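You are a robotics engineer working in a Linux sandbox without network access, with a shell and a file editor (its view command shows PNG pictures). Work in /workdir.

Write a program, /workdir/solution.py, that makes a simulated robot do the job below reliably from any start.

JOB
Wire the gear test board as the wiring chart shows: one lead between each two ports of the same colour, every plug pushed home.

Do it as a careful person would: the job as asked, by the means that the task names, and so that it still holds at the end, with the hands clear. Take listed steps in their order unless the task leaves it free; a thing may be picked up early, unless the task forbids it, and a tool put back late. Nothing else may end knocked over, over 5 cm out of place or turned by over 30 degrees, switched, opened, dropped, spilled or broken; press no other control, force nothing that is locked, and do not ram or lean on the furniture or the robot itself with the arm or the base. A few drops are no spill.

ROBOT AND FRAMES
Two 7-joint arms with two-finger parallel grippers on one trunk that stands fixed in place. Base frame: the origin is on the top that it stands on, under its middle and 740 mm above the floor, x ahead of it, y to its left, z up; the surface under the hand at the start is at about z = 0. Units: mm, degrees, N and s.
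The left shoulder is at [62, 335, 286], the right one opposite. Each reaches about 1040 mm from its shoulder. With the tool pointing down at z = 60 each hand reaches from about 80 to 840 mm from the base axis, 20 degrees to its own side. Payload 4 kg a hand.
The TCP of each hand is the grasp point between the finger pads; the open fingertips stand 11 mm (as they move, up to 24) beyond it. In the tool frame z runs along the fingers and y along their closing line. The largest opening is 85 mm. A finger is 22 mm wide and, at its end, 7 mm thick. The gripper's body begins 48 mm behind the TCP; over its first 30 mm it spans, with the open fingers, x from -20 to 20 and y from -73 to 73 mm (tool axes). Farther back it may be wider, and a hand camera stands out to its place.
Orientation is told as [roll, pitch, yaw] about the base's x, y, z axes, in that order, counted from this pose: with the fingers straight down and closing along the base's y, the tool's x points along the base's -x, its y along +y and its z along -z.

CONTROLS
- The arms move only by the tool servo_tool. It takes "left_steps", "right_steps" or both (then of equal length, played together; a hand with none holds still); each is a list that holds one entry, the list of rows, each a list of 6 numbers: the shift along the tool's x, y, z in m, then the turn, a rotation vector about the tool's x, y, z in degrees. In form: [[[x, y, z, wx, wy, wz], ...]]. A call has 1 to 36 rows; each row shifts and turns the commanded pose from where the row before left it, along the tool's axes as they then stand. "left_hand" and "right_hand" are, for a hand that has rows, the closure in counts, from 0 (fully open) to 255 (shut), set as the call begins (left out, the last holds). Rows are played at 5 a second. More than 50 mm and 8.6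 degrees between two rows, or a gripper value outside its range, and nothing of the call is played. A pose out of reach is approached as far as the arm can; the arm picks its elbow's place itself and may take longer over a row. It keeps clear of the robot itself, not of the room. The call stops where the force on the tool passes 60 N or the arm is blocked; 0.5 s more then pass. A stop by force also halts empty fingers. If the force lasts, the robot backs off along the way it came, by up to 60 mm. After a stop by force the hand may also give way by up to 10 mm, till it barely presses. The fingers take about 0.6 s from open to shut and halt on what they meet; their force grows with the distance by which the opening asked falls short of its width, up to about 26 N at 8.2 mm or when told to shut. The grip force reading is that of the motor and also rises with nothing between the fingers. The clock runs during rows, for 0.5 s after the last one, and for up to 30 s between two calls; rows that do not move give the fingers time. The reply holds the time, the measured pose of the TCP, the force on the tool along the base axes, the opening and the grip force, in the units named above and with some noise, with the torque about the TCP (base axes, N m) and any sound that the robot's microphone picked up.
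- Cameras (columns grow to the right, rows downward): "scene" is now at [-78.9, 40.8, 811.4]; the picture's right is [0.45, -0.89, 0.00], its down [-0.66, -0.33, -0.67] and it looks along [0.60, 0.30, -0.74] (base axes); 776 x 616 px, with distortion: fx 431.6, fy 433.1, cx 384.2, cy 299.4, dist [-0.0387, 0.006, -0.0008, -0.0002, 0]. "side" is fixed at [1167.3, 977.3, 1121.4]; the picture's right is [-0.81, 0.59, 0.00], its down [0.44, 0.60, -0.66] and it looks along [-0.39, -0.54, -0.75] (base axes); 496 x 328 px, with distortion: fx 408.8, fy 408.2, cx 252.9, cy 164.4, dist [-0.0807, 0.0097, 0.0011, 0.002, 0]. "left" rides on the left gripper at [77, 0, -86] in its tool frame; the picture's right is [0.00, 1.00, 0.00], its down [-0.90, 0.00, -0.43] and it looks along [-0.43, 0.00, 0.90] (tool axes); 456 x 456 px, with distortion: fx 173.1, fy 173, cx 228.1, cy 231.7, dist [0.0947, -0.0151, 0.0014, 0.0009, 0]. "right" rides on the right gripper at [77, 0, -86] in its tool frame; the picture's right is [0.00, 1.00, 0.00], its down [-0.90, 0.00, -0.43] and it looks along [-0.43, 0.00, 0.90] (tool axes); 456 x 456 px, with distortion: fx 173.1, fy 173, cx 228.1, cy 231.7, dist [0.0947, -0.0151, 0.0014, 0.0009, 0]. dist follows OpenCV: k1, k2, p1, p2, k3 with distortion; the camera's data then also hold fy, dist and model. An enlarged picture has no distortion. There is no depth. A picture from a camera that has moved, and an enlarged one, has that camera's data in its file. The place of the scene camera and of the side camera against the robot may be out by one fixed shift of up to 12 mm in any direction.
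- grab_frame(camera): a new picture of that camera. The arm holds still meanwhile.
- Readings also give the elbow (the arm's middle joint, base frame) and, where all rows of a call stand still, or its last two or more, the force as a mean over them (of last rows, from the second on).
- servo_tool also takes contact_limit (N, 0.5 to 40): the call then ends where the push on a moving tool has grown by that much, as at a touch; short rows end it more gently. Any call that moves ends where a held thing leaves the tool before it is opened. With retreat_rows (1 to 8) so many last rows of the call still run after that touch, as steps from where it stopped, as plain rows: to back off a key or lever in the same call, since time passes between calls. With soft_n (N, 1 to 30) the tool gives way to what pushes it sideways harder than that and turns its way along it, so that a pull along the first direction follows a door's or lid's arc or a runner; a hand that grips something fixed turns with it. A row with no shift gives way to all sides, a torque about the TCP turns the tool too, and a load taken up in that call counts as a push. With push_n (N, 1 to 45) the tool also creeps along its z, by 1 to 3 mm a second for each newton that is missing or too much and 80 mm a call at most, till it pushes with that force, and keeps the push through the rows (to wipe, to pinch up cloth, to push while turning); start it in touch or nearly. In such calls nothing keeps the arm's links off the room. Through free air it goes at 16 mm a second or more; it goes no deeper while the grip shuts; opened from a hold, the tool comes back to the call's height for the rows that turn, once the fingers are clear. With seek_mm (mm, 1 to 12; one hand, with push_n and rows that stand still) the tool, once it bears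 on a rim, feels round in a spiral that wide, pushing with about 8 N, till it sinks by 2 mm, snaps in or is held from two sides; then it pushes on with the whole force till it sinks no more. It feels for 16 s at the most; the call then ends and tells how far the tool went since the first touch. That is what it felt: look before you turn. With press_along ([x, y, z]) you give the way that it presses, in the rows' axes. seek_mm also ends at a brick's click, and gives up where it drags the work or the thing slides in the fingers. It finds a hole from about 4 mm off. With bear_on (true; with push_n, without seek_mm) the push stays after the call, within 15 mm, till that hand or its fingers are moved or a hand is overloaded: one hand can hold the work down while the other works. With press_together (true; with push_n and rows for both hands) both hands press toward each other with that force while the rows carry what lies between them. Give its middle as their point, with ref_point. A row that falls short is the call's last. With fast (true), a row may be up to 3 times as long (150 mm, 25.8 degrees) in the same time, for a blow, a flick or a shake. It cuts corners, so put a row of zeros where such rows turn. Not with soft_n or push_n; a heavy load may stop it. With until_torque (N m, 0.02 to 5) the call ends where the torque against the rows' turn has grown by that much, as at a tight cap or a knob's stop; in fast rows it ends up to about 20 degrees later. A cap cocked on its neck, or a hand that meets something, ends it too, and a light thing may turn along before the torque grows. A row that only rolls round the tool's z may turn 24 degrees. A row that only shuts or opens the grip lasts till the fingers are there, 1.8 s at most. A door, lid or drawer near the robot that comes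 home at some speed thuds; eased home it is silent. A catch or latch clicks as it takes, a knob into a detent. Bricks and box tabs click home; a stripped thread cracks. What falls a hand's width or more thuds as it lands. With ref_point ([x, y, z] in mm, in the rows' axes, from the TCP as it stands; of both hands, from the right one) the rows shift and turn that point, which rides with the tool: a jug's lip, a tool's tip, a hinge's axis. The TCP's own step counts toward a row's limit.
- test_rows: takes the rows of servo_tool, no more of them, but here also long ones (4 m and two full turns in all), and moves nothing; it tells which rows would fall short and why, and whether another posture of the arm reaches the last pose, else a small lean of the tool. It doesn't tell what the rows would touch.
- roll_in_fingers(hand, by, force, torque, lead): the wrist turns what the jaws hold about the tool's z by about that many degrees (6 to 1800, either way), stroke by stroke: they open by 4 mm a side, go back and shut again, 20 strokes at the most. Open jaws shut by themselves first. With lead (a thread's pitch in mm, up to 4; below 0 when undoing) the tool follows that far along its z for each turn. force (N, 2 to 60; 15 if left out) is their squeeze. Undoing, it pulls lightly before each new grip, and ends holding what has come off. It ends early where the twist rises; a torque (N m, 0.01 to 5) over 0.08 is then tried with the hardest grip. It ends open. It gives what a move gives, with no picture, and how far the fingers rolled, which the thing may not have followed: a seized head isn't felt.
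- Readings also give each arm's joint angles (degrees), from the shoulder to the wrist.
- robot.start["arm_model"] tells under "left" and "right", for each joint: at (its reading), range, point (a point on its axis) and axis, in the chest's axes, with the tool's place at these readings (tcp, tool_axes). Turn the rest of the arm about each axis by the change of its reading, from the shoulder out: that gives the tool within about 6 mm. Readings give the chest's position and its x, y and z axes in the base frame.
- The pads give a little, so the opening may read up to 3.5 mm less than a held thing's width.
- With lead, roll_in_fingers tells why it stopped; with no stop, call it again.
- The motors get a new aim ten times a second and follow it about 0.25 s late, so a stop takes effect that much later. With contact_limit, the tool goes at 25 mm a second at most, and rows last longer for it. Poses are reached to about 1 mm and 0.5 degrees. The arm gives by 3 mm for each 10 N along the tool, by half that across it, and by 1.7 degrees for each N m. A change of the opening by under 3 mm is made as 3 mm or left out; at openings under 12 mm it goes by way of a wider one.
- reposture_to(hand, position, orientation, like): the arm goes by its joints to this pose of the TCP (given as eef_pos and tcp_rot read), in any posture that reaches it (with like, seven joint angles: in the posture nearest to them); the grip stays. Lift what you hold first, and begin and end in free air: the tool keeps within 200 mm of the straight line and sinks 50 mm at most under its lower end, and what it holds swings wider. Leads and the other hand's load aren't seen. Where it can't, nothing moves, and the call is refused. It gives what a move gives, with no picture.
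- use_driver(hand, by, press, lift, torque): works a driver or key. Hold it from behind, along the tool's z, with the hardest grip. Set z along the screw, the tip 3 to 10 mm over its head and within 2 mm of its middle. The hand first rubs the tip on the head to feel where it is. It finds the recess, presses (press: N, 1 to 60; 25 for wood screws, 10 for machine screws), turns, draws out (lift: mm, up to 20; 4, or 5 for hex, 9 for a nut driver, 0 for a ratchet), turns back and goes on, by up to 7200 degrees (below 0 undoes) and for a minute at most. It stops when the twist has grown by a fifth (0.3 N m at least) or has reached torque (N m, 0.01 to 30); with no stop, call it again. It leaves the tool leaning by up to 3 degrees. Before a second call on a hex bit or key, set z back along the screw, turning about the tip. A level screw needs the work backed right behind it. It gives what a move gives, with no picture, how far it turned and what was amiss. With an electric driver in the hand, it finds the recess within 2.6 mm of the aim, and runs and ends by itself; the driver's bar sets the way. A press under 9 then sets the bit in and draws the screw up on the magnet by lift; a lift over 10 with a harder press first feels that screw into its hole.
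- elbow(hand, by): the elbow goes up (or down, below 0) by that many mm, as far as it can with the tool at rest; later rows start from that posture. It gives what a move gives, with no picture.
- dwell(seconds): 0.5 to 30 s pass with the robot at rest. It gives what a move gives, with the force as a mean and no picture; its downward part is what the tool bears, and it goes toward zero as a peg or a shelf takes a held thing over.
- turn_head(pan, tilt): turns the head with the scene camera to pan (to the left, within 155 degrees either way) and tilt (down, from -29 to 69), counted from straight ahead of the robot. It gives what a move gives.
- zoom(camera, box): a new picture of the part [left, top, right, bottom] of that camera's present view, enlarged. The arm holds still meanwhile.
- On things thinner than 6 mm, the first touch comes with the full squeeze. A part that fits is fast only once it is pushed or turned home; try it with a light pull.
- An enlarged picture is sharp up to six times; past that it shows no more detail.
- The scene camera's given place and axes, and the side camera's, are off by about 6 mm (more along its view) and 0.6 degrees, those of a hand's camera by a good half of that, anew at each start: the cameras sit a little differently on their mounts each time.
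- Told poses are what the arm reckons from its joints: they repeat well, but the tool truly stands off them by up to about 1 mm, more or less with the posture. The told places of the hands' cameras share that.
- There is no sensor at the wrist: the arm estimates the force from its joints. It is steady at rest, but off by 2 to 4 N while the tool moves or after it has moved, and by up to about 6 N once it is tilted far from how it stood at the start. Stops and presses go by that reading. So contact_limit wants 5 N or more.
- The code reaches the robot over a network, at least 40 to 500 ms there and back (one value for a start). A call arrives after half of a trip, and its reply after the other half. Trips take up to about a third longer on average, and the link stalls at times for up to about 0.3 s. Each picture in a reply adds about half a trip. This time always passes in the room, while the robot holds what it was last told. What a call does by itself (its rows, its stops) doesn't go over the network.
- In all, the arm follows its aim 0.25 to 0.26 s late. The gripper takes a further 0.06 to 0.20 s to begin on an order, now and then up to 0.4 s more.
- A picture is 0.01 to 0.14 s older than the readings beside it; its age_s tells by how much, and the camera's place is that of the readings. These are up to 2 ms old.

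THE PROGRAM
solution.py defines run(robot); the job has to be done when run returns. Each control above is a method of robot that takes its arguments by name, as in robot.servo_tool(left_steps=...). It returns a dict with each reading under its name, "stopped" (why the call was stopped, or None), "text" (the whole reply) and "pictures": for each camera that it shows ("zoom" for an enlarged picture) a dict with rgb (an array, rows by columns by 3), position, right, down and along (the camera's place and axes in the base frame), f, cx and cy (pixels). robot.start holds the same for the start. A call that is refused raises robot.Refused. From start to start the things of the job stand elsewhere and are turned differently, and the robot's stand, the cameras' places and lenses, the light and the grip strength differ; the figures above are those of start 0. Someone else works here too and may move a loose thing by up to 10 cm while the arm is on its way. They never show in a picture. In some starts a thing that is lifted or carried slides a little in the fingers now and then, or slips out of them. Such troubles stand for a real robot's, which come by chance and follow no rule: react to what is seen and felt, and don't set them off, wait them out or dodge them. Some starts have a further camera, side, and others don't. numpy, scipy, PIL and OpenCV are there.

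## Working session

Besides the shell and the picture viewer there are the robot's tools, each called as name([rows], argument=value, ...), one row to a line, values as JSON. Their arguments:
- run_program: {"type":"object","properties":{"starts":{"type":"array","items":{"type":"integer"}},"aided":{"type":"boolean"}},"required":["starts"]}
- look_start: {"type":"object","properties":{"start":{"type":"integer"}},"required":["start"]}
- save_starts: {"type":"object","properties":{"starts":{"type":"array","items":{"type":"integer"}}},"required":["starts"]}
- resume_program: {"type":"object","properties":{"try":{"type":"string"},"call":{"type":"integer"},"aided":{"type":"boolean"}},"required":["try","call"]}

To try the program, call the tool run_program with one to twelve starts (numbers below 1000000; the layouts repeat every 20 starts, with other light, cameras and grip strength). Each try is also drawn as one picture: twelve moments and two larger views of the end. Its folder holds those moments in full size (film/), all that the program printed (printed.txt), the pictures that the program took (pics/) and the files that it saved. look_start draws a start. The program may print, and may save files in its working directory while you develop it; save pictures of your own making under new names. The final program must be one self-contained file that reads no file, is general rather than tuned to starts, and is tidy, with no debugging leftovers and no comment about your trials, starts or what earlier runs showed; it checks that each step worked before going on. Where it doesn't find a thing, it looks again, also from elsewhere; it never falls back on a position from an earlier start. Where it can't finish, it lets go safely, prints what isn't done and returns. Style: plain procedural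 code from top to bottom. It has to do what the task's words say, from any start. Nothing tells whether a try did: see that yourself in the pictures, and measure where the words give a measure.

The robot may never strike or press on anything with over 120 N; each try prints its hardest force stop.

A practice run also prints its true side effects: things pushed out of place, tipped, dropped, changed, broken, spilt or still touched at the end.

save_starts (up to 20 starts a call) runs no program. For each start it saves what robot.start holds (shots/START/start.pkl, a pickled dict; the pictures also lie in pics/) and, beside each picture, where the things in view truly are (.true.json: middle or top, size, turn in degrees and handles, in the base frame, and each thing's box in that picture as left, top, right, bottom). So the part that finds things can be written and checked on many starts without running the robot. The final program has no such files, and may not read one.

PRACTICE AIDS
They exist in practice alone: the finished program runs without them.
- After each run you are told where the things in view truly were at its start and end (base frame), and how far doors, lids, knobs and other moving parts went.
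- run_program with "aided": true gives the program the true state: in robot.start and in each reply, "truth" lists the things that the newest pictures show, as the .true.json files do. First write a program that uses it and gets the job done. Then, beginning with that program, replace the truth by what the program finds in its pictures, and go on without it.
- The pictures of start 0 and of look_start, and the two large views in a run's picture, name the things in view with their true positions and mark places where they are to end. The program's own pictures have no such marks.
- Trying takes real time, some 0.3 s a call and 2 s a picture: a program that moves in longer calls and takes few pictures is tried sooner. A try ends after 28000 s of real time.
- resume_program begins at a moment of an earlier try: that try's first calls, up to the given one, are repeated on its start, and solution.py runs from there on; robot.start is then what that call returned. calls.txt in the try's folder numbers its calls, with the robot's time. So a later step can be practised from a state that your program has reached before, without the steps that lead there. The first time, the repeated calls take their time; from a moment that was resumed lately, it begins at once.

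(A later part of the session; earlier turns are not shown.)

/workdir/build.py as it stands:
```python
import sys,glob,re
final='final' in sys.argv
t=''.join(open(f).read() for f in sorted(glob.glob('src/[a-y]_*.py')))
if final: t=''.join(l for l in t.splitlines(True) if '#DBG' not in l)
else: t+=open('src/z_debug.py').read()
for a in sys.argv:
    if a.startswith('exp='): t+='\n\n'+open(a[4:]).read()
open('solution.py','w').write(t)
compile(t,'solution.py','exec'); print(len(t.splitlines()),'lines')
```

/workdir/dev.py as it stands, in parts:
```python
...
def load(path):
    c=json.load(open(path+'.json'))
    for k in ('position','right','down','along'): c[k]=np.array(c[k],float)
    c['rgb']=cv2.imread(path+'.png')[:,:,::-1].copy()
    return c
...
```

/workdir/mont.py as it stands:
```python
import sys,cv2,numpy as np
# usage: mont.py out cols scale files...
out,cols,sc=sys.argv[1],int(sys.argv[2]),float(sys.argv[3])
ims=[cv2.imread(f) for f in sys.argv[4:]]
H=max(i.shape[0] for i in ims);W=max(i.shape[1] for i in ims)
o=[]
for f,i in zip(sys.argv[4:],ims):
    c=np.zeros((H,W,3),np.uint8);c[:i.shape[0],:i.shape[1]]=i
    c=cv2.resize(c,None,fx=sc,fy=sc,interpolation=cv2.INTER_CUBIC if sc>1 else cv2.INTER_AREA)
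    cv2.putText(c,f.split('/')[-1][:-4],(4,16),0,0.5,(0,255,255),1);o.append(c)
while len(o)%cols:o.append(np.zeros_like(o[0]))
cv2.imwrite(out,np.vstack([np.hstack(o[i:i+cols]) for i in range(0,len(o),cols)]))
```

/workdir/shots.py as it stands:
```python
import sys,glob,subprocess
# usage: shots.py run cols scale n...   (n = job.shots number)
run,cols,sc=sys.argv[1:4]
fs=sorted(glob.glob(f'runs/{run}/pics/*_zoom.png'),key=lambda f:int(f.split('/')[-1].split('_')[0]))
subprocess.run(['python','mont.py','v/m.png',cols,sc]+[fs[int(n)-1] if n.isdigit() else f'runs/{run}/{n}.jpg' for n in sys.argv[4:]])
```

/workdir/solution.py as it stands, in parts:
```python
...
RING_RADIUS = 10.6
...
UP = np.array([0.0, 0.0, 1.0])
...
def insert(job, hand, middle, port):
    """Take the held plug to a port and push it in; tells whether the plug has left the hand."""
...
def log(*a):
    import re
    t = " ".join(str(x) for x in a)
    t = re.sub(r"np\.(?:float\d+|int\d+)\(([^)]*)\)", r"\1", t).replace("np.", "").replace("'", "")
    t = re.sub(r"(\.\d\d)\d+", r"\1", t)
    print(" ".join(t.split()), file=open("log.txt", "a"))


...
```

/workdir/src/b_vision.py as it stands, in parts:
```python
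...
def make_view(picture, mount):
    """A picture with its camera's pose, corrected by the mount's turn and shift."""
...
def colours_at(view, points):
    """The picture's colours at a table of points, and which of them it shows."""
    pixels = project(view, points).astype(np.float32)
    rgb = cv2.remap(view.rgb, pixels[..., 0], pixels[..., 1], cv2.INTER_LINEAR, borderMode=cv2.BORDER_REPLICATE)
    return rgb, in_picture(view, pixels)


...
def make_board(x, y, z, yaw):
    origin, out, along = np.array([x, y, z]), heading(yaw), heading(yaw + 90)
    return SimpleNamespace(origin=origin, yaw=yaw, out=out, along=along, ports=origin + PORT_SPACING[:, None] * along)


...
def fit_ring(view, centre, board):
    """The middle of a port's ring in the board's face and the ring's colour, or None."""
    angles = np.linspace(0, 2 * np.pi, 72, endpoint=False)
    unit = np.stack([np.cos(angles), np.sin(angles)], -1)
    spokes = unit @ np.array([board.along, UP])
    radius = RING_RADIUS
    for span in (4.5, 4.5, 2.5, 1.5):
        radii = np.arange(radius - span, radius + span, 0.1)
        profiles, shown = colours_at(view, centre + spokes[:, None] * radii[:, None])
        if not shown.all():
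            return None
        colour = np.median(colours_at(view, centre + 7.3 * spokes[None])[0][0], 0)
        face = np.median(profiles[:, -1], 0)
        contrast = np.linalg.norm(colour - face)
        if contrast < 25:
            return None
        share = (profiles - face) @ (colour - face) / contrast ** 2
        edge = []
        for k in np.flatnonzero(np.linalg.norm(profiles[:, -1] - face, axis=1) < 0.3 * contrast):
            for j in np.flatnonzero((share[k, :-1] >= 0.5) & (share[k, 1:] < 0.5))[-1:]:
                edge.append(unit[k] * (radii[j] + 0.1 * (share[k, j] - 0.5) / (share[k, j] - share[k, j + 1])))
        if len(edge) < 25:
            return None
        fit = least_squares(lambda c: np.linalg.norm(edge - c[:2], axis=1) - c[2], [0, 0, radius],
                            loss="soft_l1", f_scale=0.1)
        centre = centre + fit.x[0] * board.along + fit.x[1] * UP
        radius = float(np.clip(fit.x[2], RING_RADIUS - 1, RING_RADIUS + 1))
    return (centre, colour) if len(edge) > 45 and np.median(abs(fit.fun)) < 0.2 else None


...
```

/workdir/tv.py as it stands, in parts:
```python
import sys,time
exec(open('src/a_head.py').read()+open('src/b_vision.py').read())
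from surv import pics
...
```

View /workdir/v/m.png

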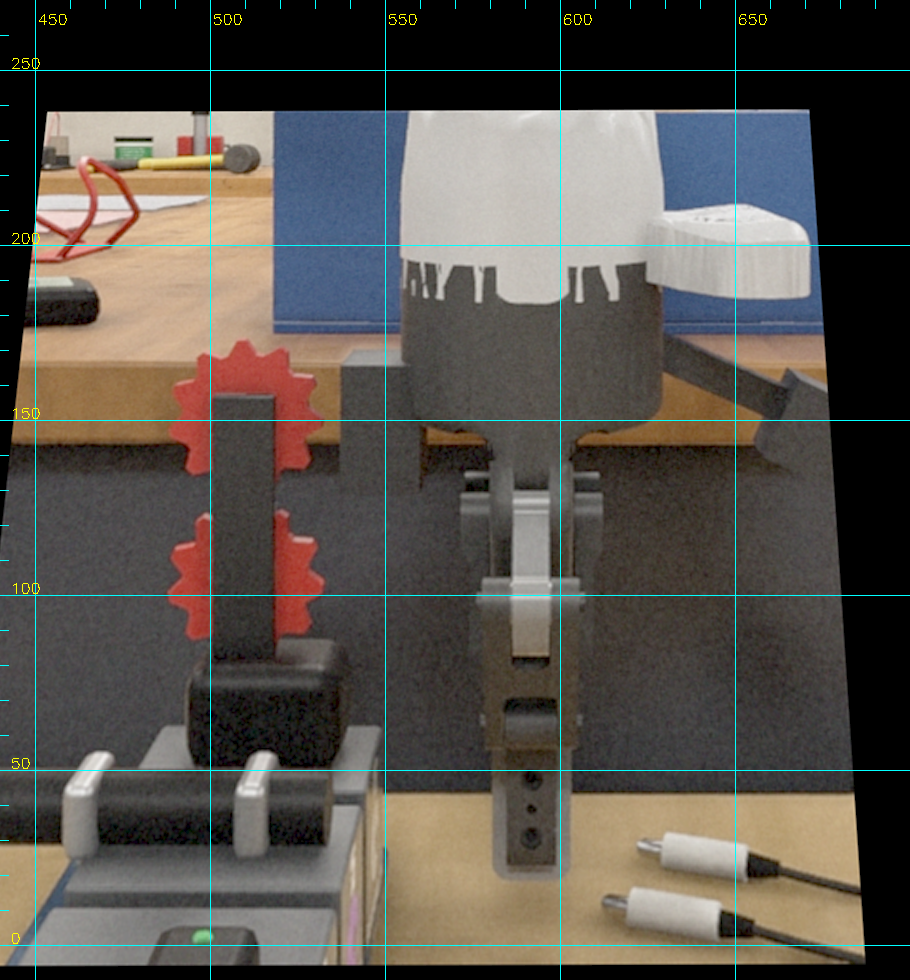

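```bash
cd /workdir
python shots.py 010_start3 3 1 8 9 10; cp v/m.png v/a.png; python shots.py 010_start4 3 1 8 9 10;  python mont.py v/m.png 1 1 v/a.png v/m.png; tail -4 runs/010_start4/log.txt | cut -c1-150
```

```text
    r 50.5 10 goal [574.5, -122.1, 130.0] [576.3, -122.4, 130.4] [0.0, 0.3, 139.9] F [0.7, -1.0, 1.1] op 85.0 q [23.1, 42.3, 2.1, 77.7, -1.3, 59.9, -6
    r 53.0 6 goal [604.5, -42.1, 150.0] [604.4, -43.3, 149.5] [0.0, 0.2, -179.8] F [-2.0, -0.5, -0.9] op 85.0 q [24.5, 49.4, -7.3, 59.9, 5.9, 70.9, -3
    r 55.5 6 goal [559.5, 62.9, 125.0] [560.4, 62.7, 125.6] [0.0, -0.1, -140.0] F [-0.9, -1.3, 0.6] op 85.0 q [32.0, 54.8, -15.2, 54.5, 13.0, 72.3, -5
    r 58.0 6 goal [559.5, 32.9, 115.0] [560.0, 33.1, 115.3] [0.0, 0.2, 179.7] F [-0.4, 0.6, 0.2] op 85.0 q [33.2, 51.6, -6.1, 61.8, 5.3, 66.7, -39.4] 
```

View /workdir/v/m.png

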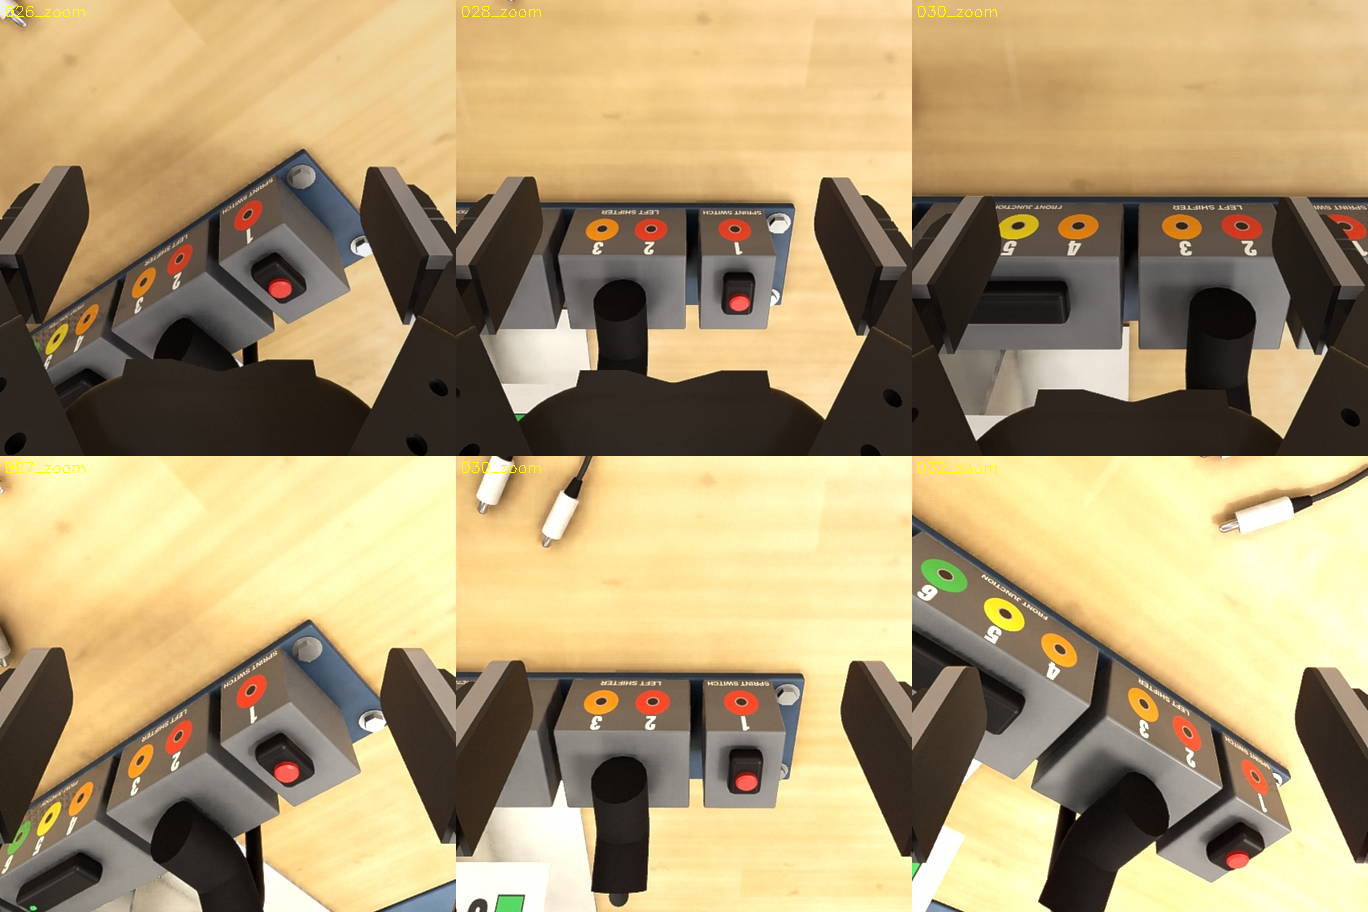

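```bash
cd /workdir && python - <<'E'
import re
t=open('src/b_vision.py').read()
t=t.replace('''    spokes = unit @ np.array([board.along, UP])
    radius = RING_RADIUS
    for span in (4.5, 4.5, 2.5, 1.5):
''','''    spokes = unit @ np.array([board.along, UP])
    nearby = centre + np.mgrid[-12:12.1:1.5, -18:18.1:1.5].reshape(2, -1).T @ np.array([board.along, UP])
    inside, outside = (colours_at(view, nearby[:, None] + reach * spokes[::3])[0] for reach in (7.3, 13))
    spread, contrast = (np.linalg.norm(rgb - np.median(inside, 1)[:, None], axis=2) for rgb in (inside, outside))
    centre = nearby[np.argmax(np.percentile(contrast, 25, axis=1) - 2 * np.percentile(spread, 85, axis=1))]
    radius = RING_RADIUS
    for span in (3.5, 2.5, 1.5):
''')
open('src/b_vision.py','w').write(t)
E
python build.py; cat > /tmp/t.py <<'E'
import sys; sys.path.insert(0,'/workdir')
from dev import load
from solution import *
import glob,re,time
for run in ('010_start3','010_start4','010_start0','010_start8'):
    fs=sorted(glob.glob(f'runs/{run}/pics/*_zoom.png'),key=lambda f:int(f.split('/')[-1].split('_')[0]))
    l=[x for x in open(f'runs/{run}/log.txt') if x.startswith('calib left')][0]
    g=np.array(re.findall(r'\[([^\]]*)\]',l)[1].split(),float); board=make_board(*g[6:])
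    t0=time.time()
    for f in fs[7:11]:
        v=make_view(load(f[:-4]),np.zeros(6))
        if v.eye[1]>board.origin[1]+220: continue
        r=[(p,fit_ring(v,c,board)) for p,c in enumerate(board.ports)]
        print(run,f[-12:],[(p,(x[0]-board.ports[p])[1:].round(1).tolist()) for p,x in r if x])
    print(time.time()-t0)
E
python /tmp/t.py
```

```text
1101 lines
010_start3 026_zoom.png [(0, [3.7, -11.5]), (1, [5.5, -11.8]), (2, [6.5, -12.0]), (3, [8.7, -12.4]), (4, [10.0, -12.6])]
010_start3 028_zoom.png [(0, [2.3, -9.1]), (1, [3.1, -9.3]), (2, [3.5, -9.5])]
010_start3 030_zoom.png [(1, [1.5, -9.3]), (2, [2.1, -9.3]), (3, [3.3, -9.5]), (4, [4.1, -9.6])]
0.24053144454956055
010_start4 027_zoom.png [(0, [0.6, 7.2]), (1, [1.9, 7.3]), (2, [2.5, 7.3]), (3, [3.9, 7.4]), (4, [4.6, 7.5])]
010_start4 030_zoom.png [(0, [-0.5, 7.1]), (1, [0.5, 7.1]), (2, [1.0, 7.1])]
010_start4 032_zoom.png [(0, [-3.3, 6.1]), (1, [-2.0, 6.0]), (2, [-1.3, 6.0]), (3, [0.2, 5.9]), (4, [1.1, 5.8]), (5, [1.9, 5.8])]
010_start4 035_zoom.png [(1, [-1.4, 6.6]), (2, [-0.7, 6.6]), (3, [0.8, 6.6]), (4, [1.6, 6.6])]
0.3113224506378174
010_start0 027_zoom.png [(0, [-3.4, 0.6]), (1, [-3.8, 0.6]), (2, [-4.2, 0.6]), (3, [-4.6, 0.7]), (4, [-4.7, 0.8])]
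010_start0 030_zoom.png [(0, [-3.0, -0.8]), (1, [-3.3, -0.8]), (2, [-3.5, -0.8])]
010_start0 032_zoom.png [(1, [-3.3, -0.5]), (2, [-3.6, -0.5]), (3, [-3.9, -0.4]), (4, [-4.0, -0.3])]
0.24557209014892578
010_start8 027_zoom.png [(0, [-0.9, -3.6]), (1, [-1.3, -3.5]), (2, [-1.6, -3.5]), (3, [-1.9, -3.4])]
010_start8 029_zoom.png [(0, [-1.4, -4.6]), (1, [-1.4, -4.8]), (2, [-1.4, -5.0])]
010_start8 031_zoom.png [(1, [-1.5, -5.1]), (2, [-1.5, -5.2]), (3, [-1.3, -5.4])]
0.21634960174560547
```

```bash
cd /workdir && grep -v "^    " runs/010_start8/log.txt | grep -v "^hole\|^shot" | sed -E 's/gaps .*//; s/point: array//; s/\{cost/{c/' | cut -c1-215 | head -120
```

```text
calib left 23 [12, 13, 14, 15, 10, 11, 12, 13, 8, 9, 10, 11, 12, 4, 6, 7, 8, 9, 10, 11, 4, 5, 6] [ 0.23 -0.41 -0.15 3.45 -2.23 4.62 549.27 -27.92 30.02 -0.05] rms 0.10
calib right 10 [0, 1, 2, 3, 0, 1, 2, 1, 2, 3] [ 0.14 -0.08 0.02 -1.49 1.79 -4.82 550.28 -27.49 29.98 -0.14] rms 0.06
pairs [(0, 1), (2, 3), (4, 6), (5, 7), (8, 11), (9, 10), (12, 14), (13, 15)] [0.04, 0.02, 0.06, 0.02, 0.05, 0.03, 0.02, 0.01] next 0.22
SURVEY 1 shot 13 t 55.4 plugs 16 seated 0 minlike 1.13 leads [(4, 6, 0), (9, 10, 1), (1, 2, 1), (7, 8, 1), (13, 14, 6), (3, 5, 3), (12, 15, 6), (0, 11, 13)] tails [] 
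plan total 8.4 own 0.1 pair (0, 1)
wire 1 [695. 2. 6.] 10 {c: 3.42, hand: right, flip: 0, lean: -9, direct: False}
close 14 [([1.3, 0.5], -1, 1.5), ([6.6, -37.5], -1, 1.5)]
take {c: 3.0, ([701.74, 3.16, 5.5 ]), yaw: 8.86, station: 5, opening: 21.5, direct: False, over: 0.0, beside: False_} touch 0.4 floor 0.0 width 10.8
put down [649. 27. 6.] 0
wire 1 [649. 27. 6.] 0 {c: -0.26, hand: left, flip: 0, lean: 0, direct: True_}
close 15 [([-2.0, 0.1], 9, 1.47), ([46.7, -64.6], 28, 0.99)]
take {c: 0.0, ([652.26 , 27.87, 5.5 ]), yaw: 8.80, station: 5, opening: 21.5, direct: True, over: 0.0, beside: False_} touch 0.7 floor 0.7 width 10.8
held [ 0.8 0. 0.18 0.1 -4.2 6.1 ]
push home [-0. -2. -2.] 10.1:2(-2,-2) 7.9:4(-1,-1) 7.1:6(-1,-2) 6.2:8(-2,-1) 5.3:10(-1,-4) 4.5:14(-5,-4) 4.2:17(-4,-3) 3.9:18(-3,-2) 3.2:22(-4,-3) -0.9:19(-2,-4)S -1.0:23(-4,-5)
check 1 17 -0.16
SURVEY 2 shot 20 t 128.0 plugs 15 seated 1 minlike 1.12 leads [(8, 9, -3), (11, 12, -3), (4, 7, -3), (1, 2, -3), (5, 6, 0), (13, 14, 2), (0, 10, 8)] tails [(0, 3, [6.0, 40.0])] 
wire 0 [690. -47. 6.] 70 {c: -0.18, hand: right, flip: 0, lean: 0, direct: True_}
close 21 [([1.8, -0.1], 0, 1.5)]
take {c: 0.0, ([693.70, -42.81, 5.5 ]), yaw: 69.44, station: 5, opening: 21.5, direct: True, over: 0.0, beside: False_} touch 0.2 floor 0.2 width 10.8
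held [ 0.3 -0.2 0.22 0.15 -4.6 5.7 ]
push home [ 0. 1.3 -2. ] 10.3:-1(-1,0) 9.1:2(-0,-1) 8.3:2(-0,-2) 8.0:3(-0,-2) 6.6:8(0,-1) 5.7:10(1,-2) 5.3:11(2,-3) 5.0:15(2,-3) 4.3:19(2,-4) 3.8:22(2,-4) 0.1:19(2,-2)S -0.1:23(2,-4)
check 0 23 0.24
SURVEY 3 shot 26 t 176.7 plugs 14 seated 2 minlike 1.12 leads [(1, 2, -3), (5, 6, -3), (7, 8, -3), (10, 12, -3), (3, 4, -1), (11, 13, 1), (0, 9, 10)] tails [] 
plan total 8.5 own 0.7 pair (8, 11)
wire 11 [652. 469. 6.] -18 {c: -0.87, hand: left, flip: 0, lean: 0, direct: True_}
close 27 [([-1.3, -0.6], -1, 1.45), ([-12.6, -37.5], 0, 1.46)]
take {c: 0.0, ([655.47, 467.19, 5.5 ]), yaw: -19.51, station: 5, opening: 21.5, direct: True, over: 0.0, beside: False_} touch 0.6 floor 0.6 width 10.8
held [-0.3 -1. 0.18 0.09 -4.7 5.6 ]
push home [ 0. 0.8 -2. ] 10.2:-1(1,0) 9.3:-1(1,0) 8.3:1(-1,-1) 7.4:3(-0,-2) 7.3:6(-2,-2) 7.1:11(0,-5) 5.2:11(0,-3) 4.5:15(2,-3) 4.0:18(2,-6) -0.2:16(2,-2)S -0.3:21(2,-4)
check 11 29 -0.64
SURVEY 4 shot 32 t 215.8 plugs 13 seated 3 minlike 1.12 leads [(1, 4, -3), (5, 6, -3), (10, 11, -2), (2, 3, -1), (9, 12, 1), (0, 7, 8)] tails [(8, 8, [10.0, 40.0])] 
wire 8 [618. 419. 6.] 13 {c: -1.0, hand: left, flip: 0, lean: 0, direct: True_}
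close 33 [([2.1, -47.4], -38, 1.49), ([-0.5, -0.3], -1, 1.44)]
take {c: 0.0, ([622.93, 419.54, 5.5 ]), yaw: 11.57, station: 5, opening: 21.5, direct: True, over: 0.0, beside: False_} touch 0.4 floor 0.4 width 10.8
held [-0.3 -1.1 0.16 0.08 -4.3 5.9 ]
push home [ 0. 0.4 -1.8] 9.4:0(1,-1) 8.7:1(0,-0) 7.6:5(0,-1) 6.9:5(1,-2) 5.9:9(-0,-2) 5.2:14(-0,-3) 4.9:17(0,-4) 4.2:20(-0,-5) 0.2:14(2,-0)S -0.0:17(2,-1)
check 8 35 -0.42
SURVEY 5 shot 38 t 254.2 plugs 12 seated 4 minlike 1.13 leads [(5, 6, -4), (1, 2, -3), (9, 10, -3), (3, 4, -1), (8, 11, 1), (0, 7, 9)] tails [] 
plan total 7.9 own 0.1 pair (12, 14)
wire 12 [718. 500. 6.] -10 {c: 3.54, hand: left, flip: 0, lean: -9, direct: False}
close 39 [([-0.3, -0.6], 2, 1.5), ([5.4, 37.4], 2, 1.5)]
take {c: 3.0, ([722.57, 498.54 , 5.5 ]), yaw: -8.70, station: 5, opening: 21.5, direct: False, over: 0.0, beside: False_} touch 0.7 floor 0.4 width 10.8
put down [690. 494. 6.] 0
wire 12 [690. 494. 6.] 0 {c: -0.30, hand: left, flip: 0, lean: 0, direct: True_}
close 40 [([33.2, 43.6], -9, 1.5), ([0.5, -1.2], -9, 1.46)]
take {c: 0.0, ([695.20, 492.00, 5.5 ]), yaw: -8.63, station: 5, opening: 21.5, direct: True, over: 0.0, beside: False_} touch 0.8 floor 0.8 width 10.8
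held [ 0.6 0.1 0.17 0.08 -4.2 6.1 ]
push home [ 0. 0.2 -2. ] 9.7:0(0,1) 8.4:1(0,1) 7.8:3(-0,-1) 6.8:7(-1,-2) 5.5:9(-1,-3) 5.2:13(1,-3) 4.7:16(0,-3) 4.2:19(1,-3) -0.2:15(1,-1)S -0.5:19(1,-6)
check 12 42 -0.66
SURVEY 6 shot 45 t 314.1 plugs 11 seated 5 minlike 1.13 leads [(4, 5, -3), (8, 9, -3), (1, 2, -1), (7, 10, 1), (0, 6, 8)] tails [(14, 3, [7.0, 26.0])] 
wire 14 [711. 559. 6.] -80 None
take {c: 2.06, ([717.05, 509.69, 1.5 ]), yaw: -89.05, station: 51.0, opening: 16.5, direct: False, beside: False, stance: namespace(cost=4.10, hand=left, flip=0, lean=9, direct=False)} touch 0.9 floor 0.8 width 1.9
put down [610. 431. 6.] 0
SURVEY 7 shot 48 t 344.2 plugs 11 seated 5 minlike 1.13 leads [(3, 4, -3), (8, 9, -2), (1, 2, -1), (7, 10, 1), (0, 5, 8)] tails [(14, 6, [13.0, 19.0])] 
wire 14 [626. 485. 6.] -45 {c: -1.0, hand: left, flip: 0, lean: 0, direct: True_}
close 49 [([-1.3, -1.5], 1, 1.47)]
take {c: 3.0, ([627.77, 480.23, 5.5 ]), yaw: -44.53, station: 5, opening: 21.5, direct: True, over: 0.0, beside: True} touch 0.4 floor 0.8 width 10.8
put down [620. 581. 6.] 0
wire 14 [620. 581. 6.] 0 {c: -0.97, hand: left, flip: 0, lean: 0, direct: True_}
close 50 [([-16.5, -9.3], 0, 1.39)]
SURVEY 8 shot 53 t 378.6 plugs 11 seated 5 minlike 1.11 leads [(3, 4, -3), (6, 7, -3), (1, 2, 0), (9, 10, 2), (0, 5, 8)] tails [(14, 8, [23.0, 40.0])] 
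wire 14 [600. 576. 6.] 0 {c: -1.0, hand: left, flip: 0, lean: 0, direct: True_}
close 54 [([0.3, -3.1], 0, 1.45)]
take {c: 0.62, ([601.09, 572.41, 5.5 ]), yaw: 0.60, station: 1, opening: 16.5, direct: True, over: 0.0, beside: False_} touch 0.9 floor 0.9 width 10.8
held [-1.3 0.2 0.18 0.06 -6.6 6.2 ]
put down [610. 611. 6.] 0
wire 14 [610. 611. 6.] 0 {c: -1.0, hand: left, flip: 0, lean: 0, direct: True_}
close 56 [([-2.3, -5.4], -28, 1.47)]
take {c: 0.0, ([611.96 , 603.30, 5.5 ]), yaw: -27.55, station: 5, opening: 21.5, direct: True, over: 0.0, beside: False_} touch 0.6 floor 0.6 width 10.8
held [-2.9 -0.9 0.16 0.07 -4.5 5.8 ]
put down [610. 621. 6.] 0
wire 14 [610. 621. 6.] 0 {c: -0.95, hand: left, flip: 0, lean: 0, direct: True_}
close 58 [([-3.3, -4.6], -31, 1.47), ([51.0, 50.8], -156, 1.15)]
take {c: 0.0, ([610.88, 613.88, 5.5 ]), yaw: -30.77, station: 5, opening: 21.5, direct: True, over: 0.0, beside: False_} touch 0.6 floor 0.6 width 10.8
held [-3. -0.1 0.18 0.07 -4.6 5.6 ]
put down [610. 621. 6.] 0
wire 14 [610. 621. 6.] 0 {c: -0.95, hand: left, flip: 0, lean: 0, direct: True_}
close 60 [([-2.8, -7.1], -31, 1.48), ([50.6, 50.7], -152, 1.13)]
take {c: 0.0, ([611.38, 611.34, 5.5 ]), yaw: -31.40, station: 5, opening: 21.5, direct: True, over: 0.0, beside: False_} touch 0.5 floor 0.5 width 10.8
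held [-2.8 -0.8 0.16 0.06 -4.6 5.8 ]
put down [610. 621. 6.] 0
SURVEY 9 shot 64 t 495.7 plugs 11 seated 5 minlike 1.12 leads [(3, 4, -3), (7, 8, -3), (1, 2, -1), (9, 10, 2), (0, 5, 9)] tails [(14, 6, [15.0, 40.0])] 
wire 14 [608. 620. 6.] -22 {c: -0.99, hand: left, flip: 0, lean: 0, direct: True_}
close 65 [([-1.0, -3.2], -3, 1.44)]
take {c: 0.0, ([611.68, 614.74, 5.5 ]), yaw: -24.67, station: 5, opening: 21.5, direct: True, over: 0.0, beside: False_} touch 0.5 floor 0.5 width 10.8
held [-4. -1. 0.19 0.07 -4.4 5.8 ]
put down [670. 601. 6.] 0
wire 14 [670. 601. 6.] 0 {c: -0.18, hand: left, flip: 0, lean: 0, direct: True_}
close 67 [([7.7, 36.8], 27, 1.49), ([-4.4, -3.5], -35, 1.43)]
take {c: 4.1, ([661.40, 600.29 , 5.5 ]), yaw: -34.98, station: -5, opening: 16.5, direct: False, over: 0.0, beside: False_} touch 0.6 floor 0.6 width 10.8
put down [640. 541. 6.] 0
wire 14 [640. 541. 6.] 0 {c: -0.85, hand: left, flip: 0, lean: 0, direct: True_}
close 68 [([-2.3, -1.2], -10, 1.36)]
take {c: 4.84, ([665.07, 535.00, 5.5 ]), yaw: -9.94, station: 28, opening: 21.5, direct: False, over: 0.0, beside: False_} touch 3.3 floor 0.6 width 6.8
put down [640. 541. 6.] 0
wire 14 [640. 541. 6.] 0 {c: -0.85, hand: left, flip: 0, lean: 0, direct: True_}
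close 69 [([-1.8, 2.1], -7, 1.28)]
take {c: 5.22, ([665.80, 539.73, 5.5 ]), yaw: -6.98, station: 28, opening: 16.5, direct: False, over: 0.0, beside: False_} touch 3.5 floor 0.6 width 6.8
put down [640. 541. 6.] 0
SURVEY 10 shot 72 t 596.3 plugs 11 seated 5 minlike 1.08 leads [(3, 4, -3), (1, 2, -1), (6, 7, 1), (8, 9, 1), (0, 5, 9)] tails [] 
plan total 8.0 own 0.8 pair (2, 3)
wire 2 [657. 129. 6.] -11 {c: -0.62, hand: left, flip: 0, lean: 0, direct: True_}
close 73 [([7.4, 36.9], -2, 1.43), ([0.2, -0.5], 2, 1.44)]
take {c: 0.0, ([662.17, 127.69, 5.5 ]), yaw: -9.75, station: 5, opening: 21.5, direct: True, over: 0.0, beside: False_} touch 0.6 floor 0.6 width 10.8
held [-0.2 -0.8 0.17 0.1 -4.6 5.7 ]
push home [-0. -0.7 -1.1] 10.0:-0(-0,-1) 8.6:1(-1,-1) 7.1:3(-3,-2) 6.1:5(-2,-1) 5.1:7(-2,-2) 4.3:10(-1,-2) 1.2:8(-0,-2)S 0.2:11(-0,-1) 0.1:16(-2,-3)
check 2 75 -0.42
SURVEY 11 shot 78 t 633.9 plugs 10 seated 6 minlike 1.08 leads [(5, 6, -3), (1, 2, 0), (7, 8, 1), (0, 3, 9)] tails [(3, 4, [4.0, 40.0])] 
wire 3 [657. 167. 6.] -48 {c: -0.74, hand: left, flip: 0, lean: 0, direct: True_}
close 79 [([0.1, 0.2], -5, 1.46)]
take {c: 0.0, ([660.32, 163.47 , 5.5 ]), yaw: -53.36, station: 5, opening: 21.5, direct: True, over: 0.0, beside: False_} touch 0.7 floor 0.7 width 10.8
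held [-0.4 -0.9 0.15 0.1 -4.6 5.9 ]
push home [-0. -0.2 -1.1] 9.2:0(0,-2) 8.4:1(1,-2) 7.6:2(-0,-2) 6.4:4(1,-2) 5.3:7(-0,-4) 4.5:10(-1,-2) 0.7:9(-1,-1)S 0.6:12(-1,-2)
check 3 81 -0.66
SURVEY 12 shot 84 t 671.2 plugs 9 seated 7 minlike 1.08 leads [(4, 6, -2), (1, 2, -1), (5, 7, 1), (0, 3, 8)] tails [] 
plan total 7.5 own 0.0 pair (5, 7)
wire 5 [693. 242. 6.] 24 {c: -0.40, hand: left, flip: 0, lean: 0, direct: True_}
close 85 [([-0.2, -0.7], -2, 1.41), ([-6.9, 10.7], 0, 1.41)]
take {c: 2.4, ([747.97, 266.28, 1.5 ]), yaw: 28.80, station: 59.0, opening: 16.5, direct: False, beside: False, stance: namespace(cost=3.79, hand=left, flip=0, lean=-9, direct=False)} touch 0.9 floor 0.7 width 1.9
put down [679. 178. 6.] 0
```

```bash
cd /workdir && python shots.py 010_start8 2 0.9 s01 s06 s07 s08 s09 s10; cp v/m.png v/a.png; python shots.py 010_start8 4 0.9 49 50 55 56 57 59 68 69
```

```text
(no output)
```

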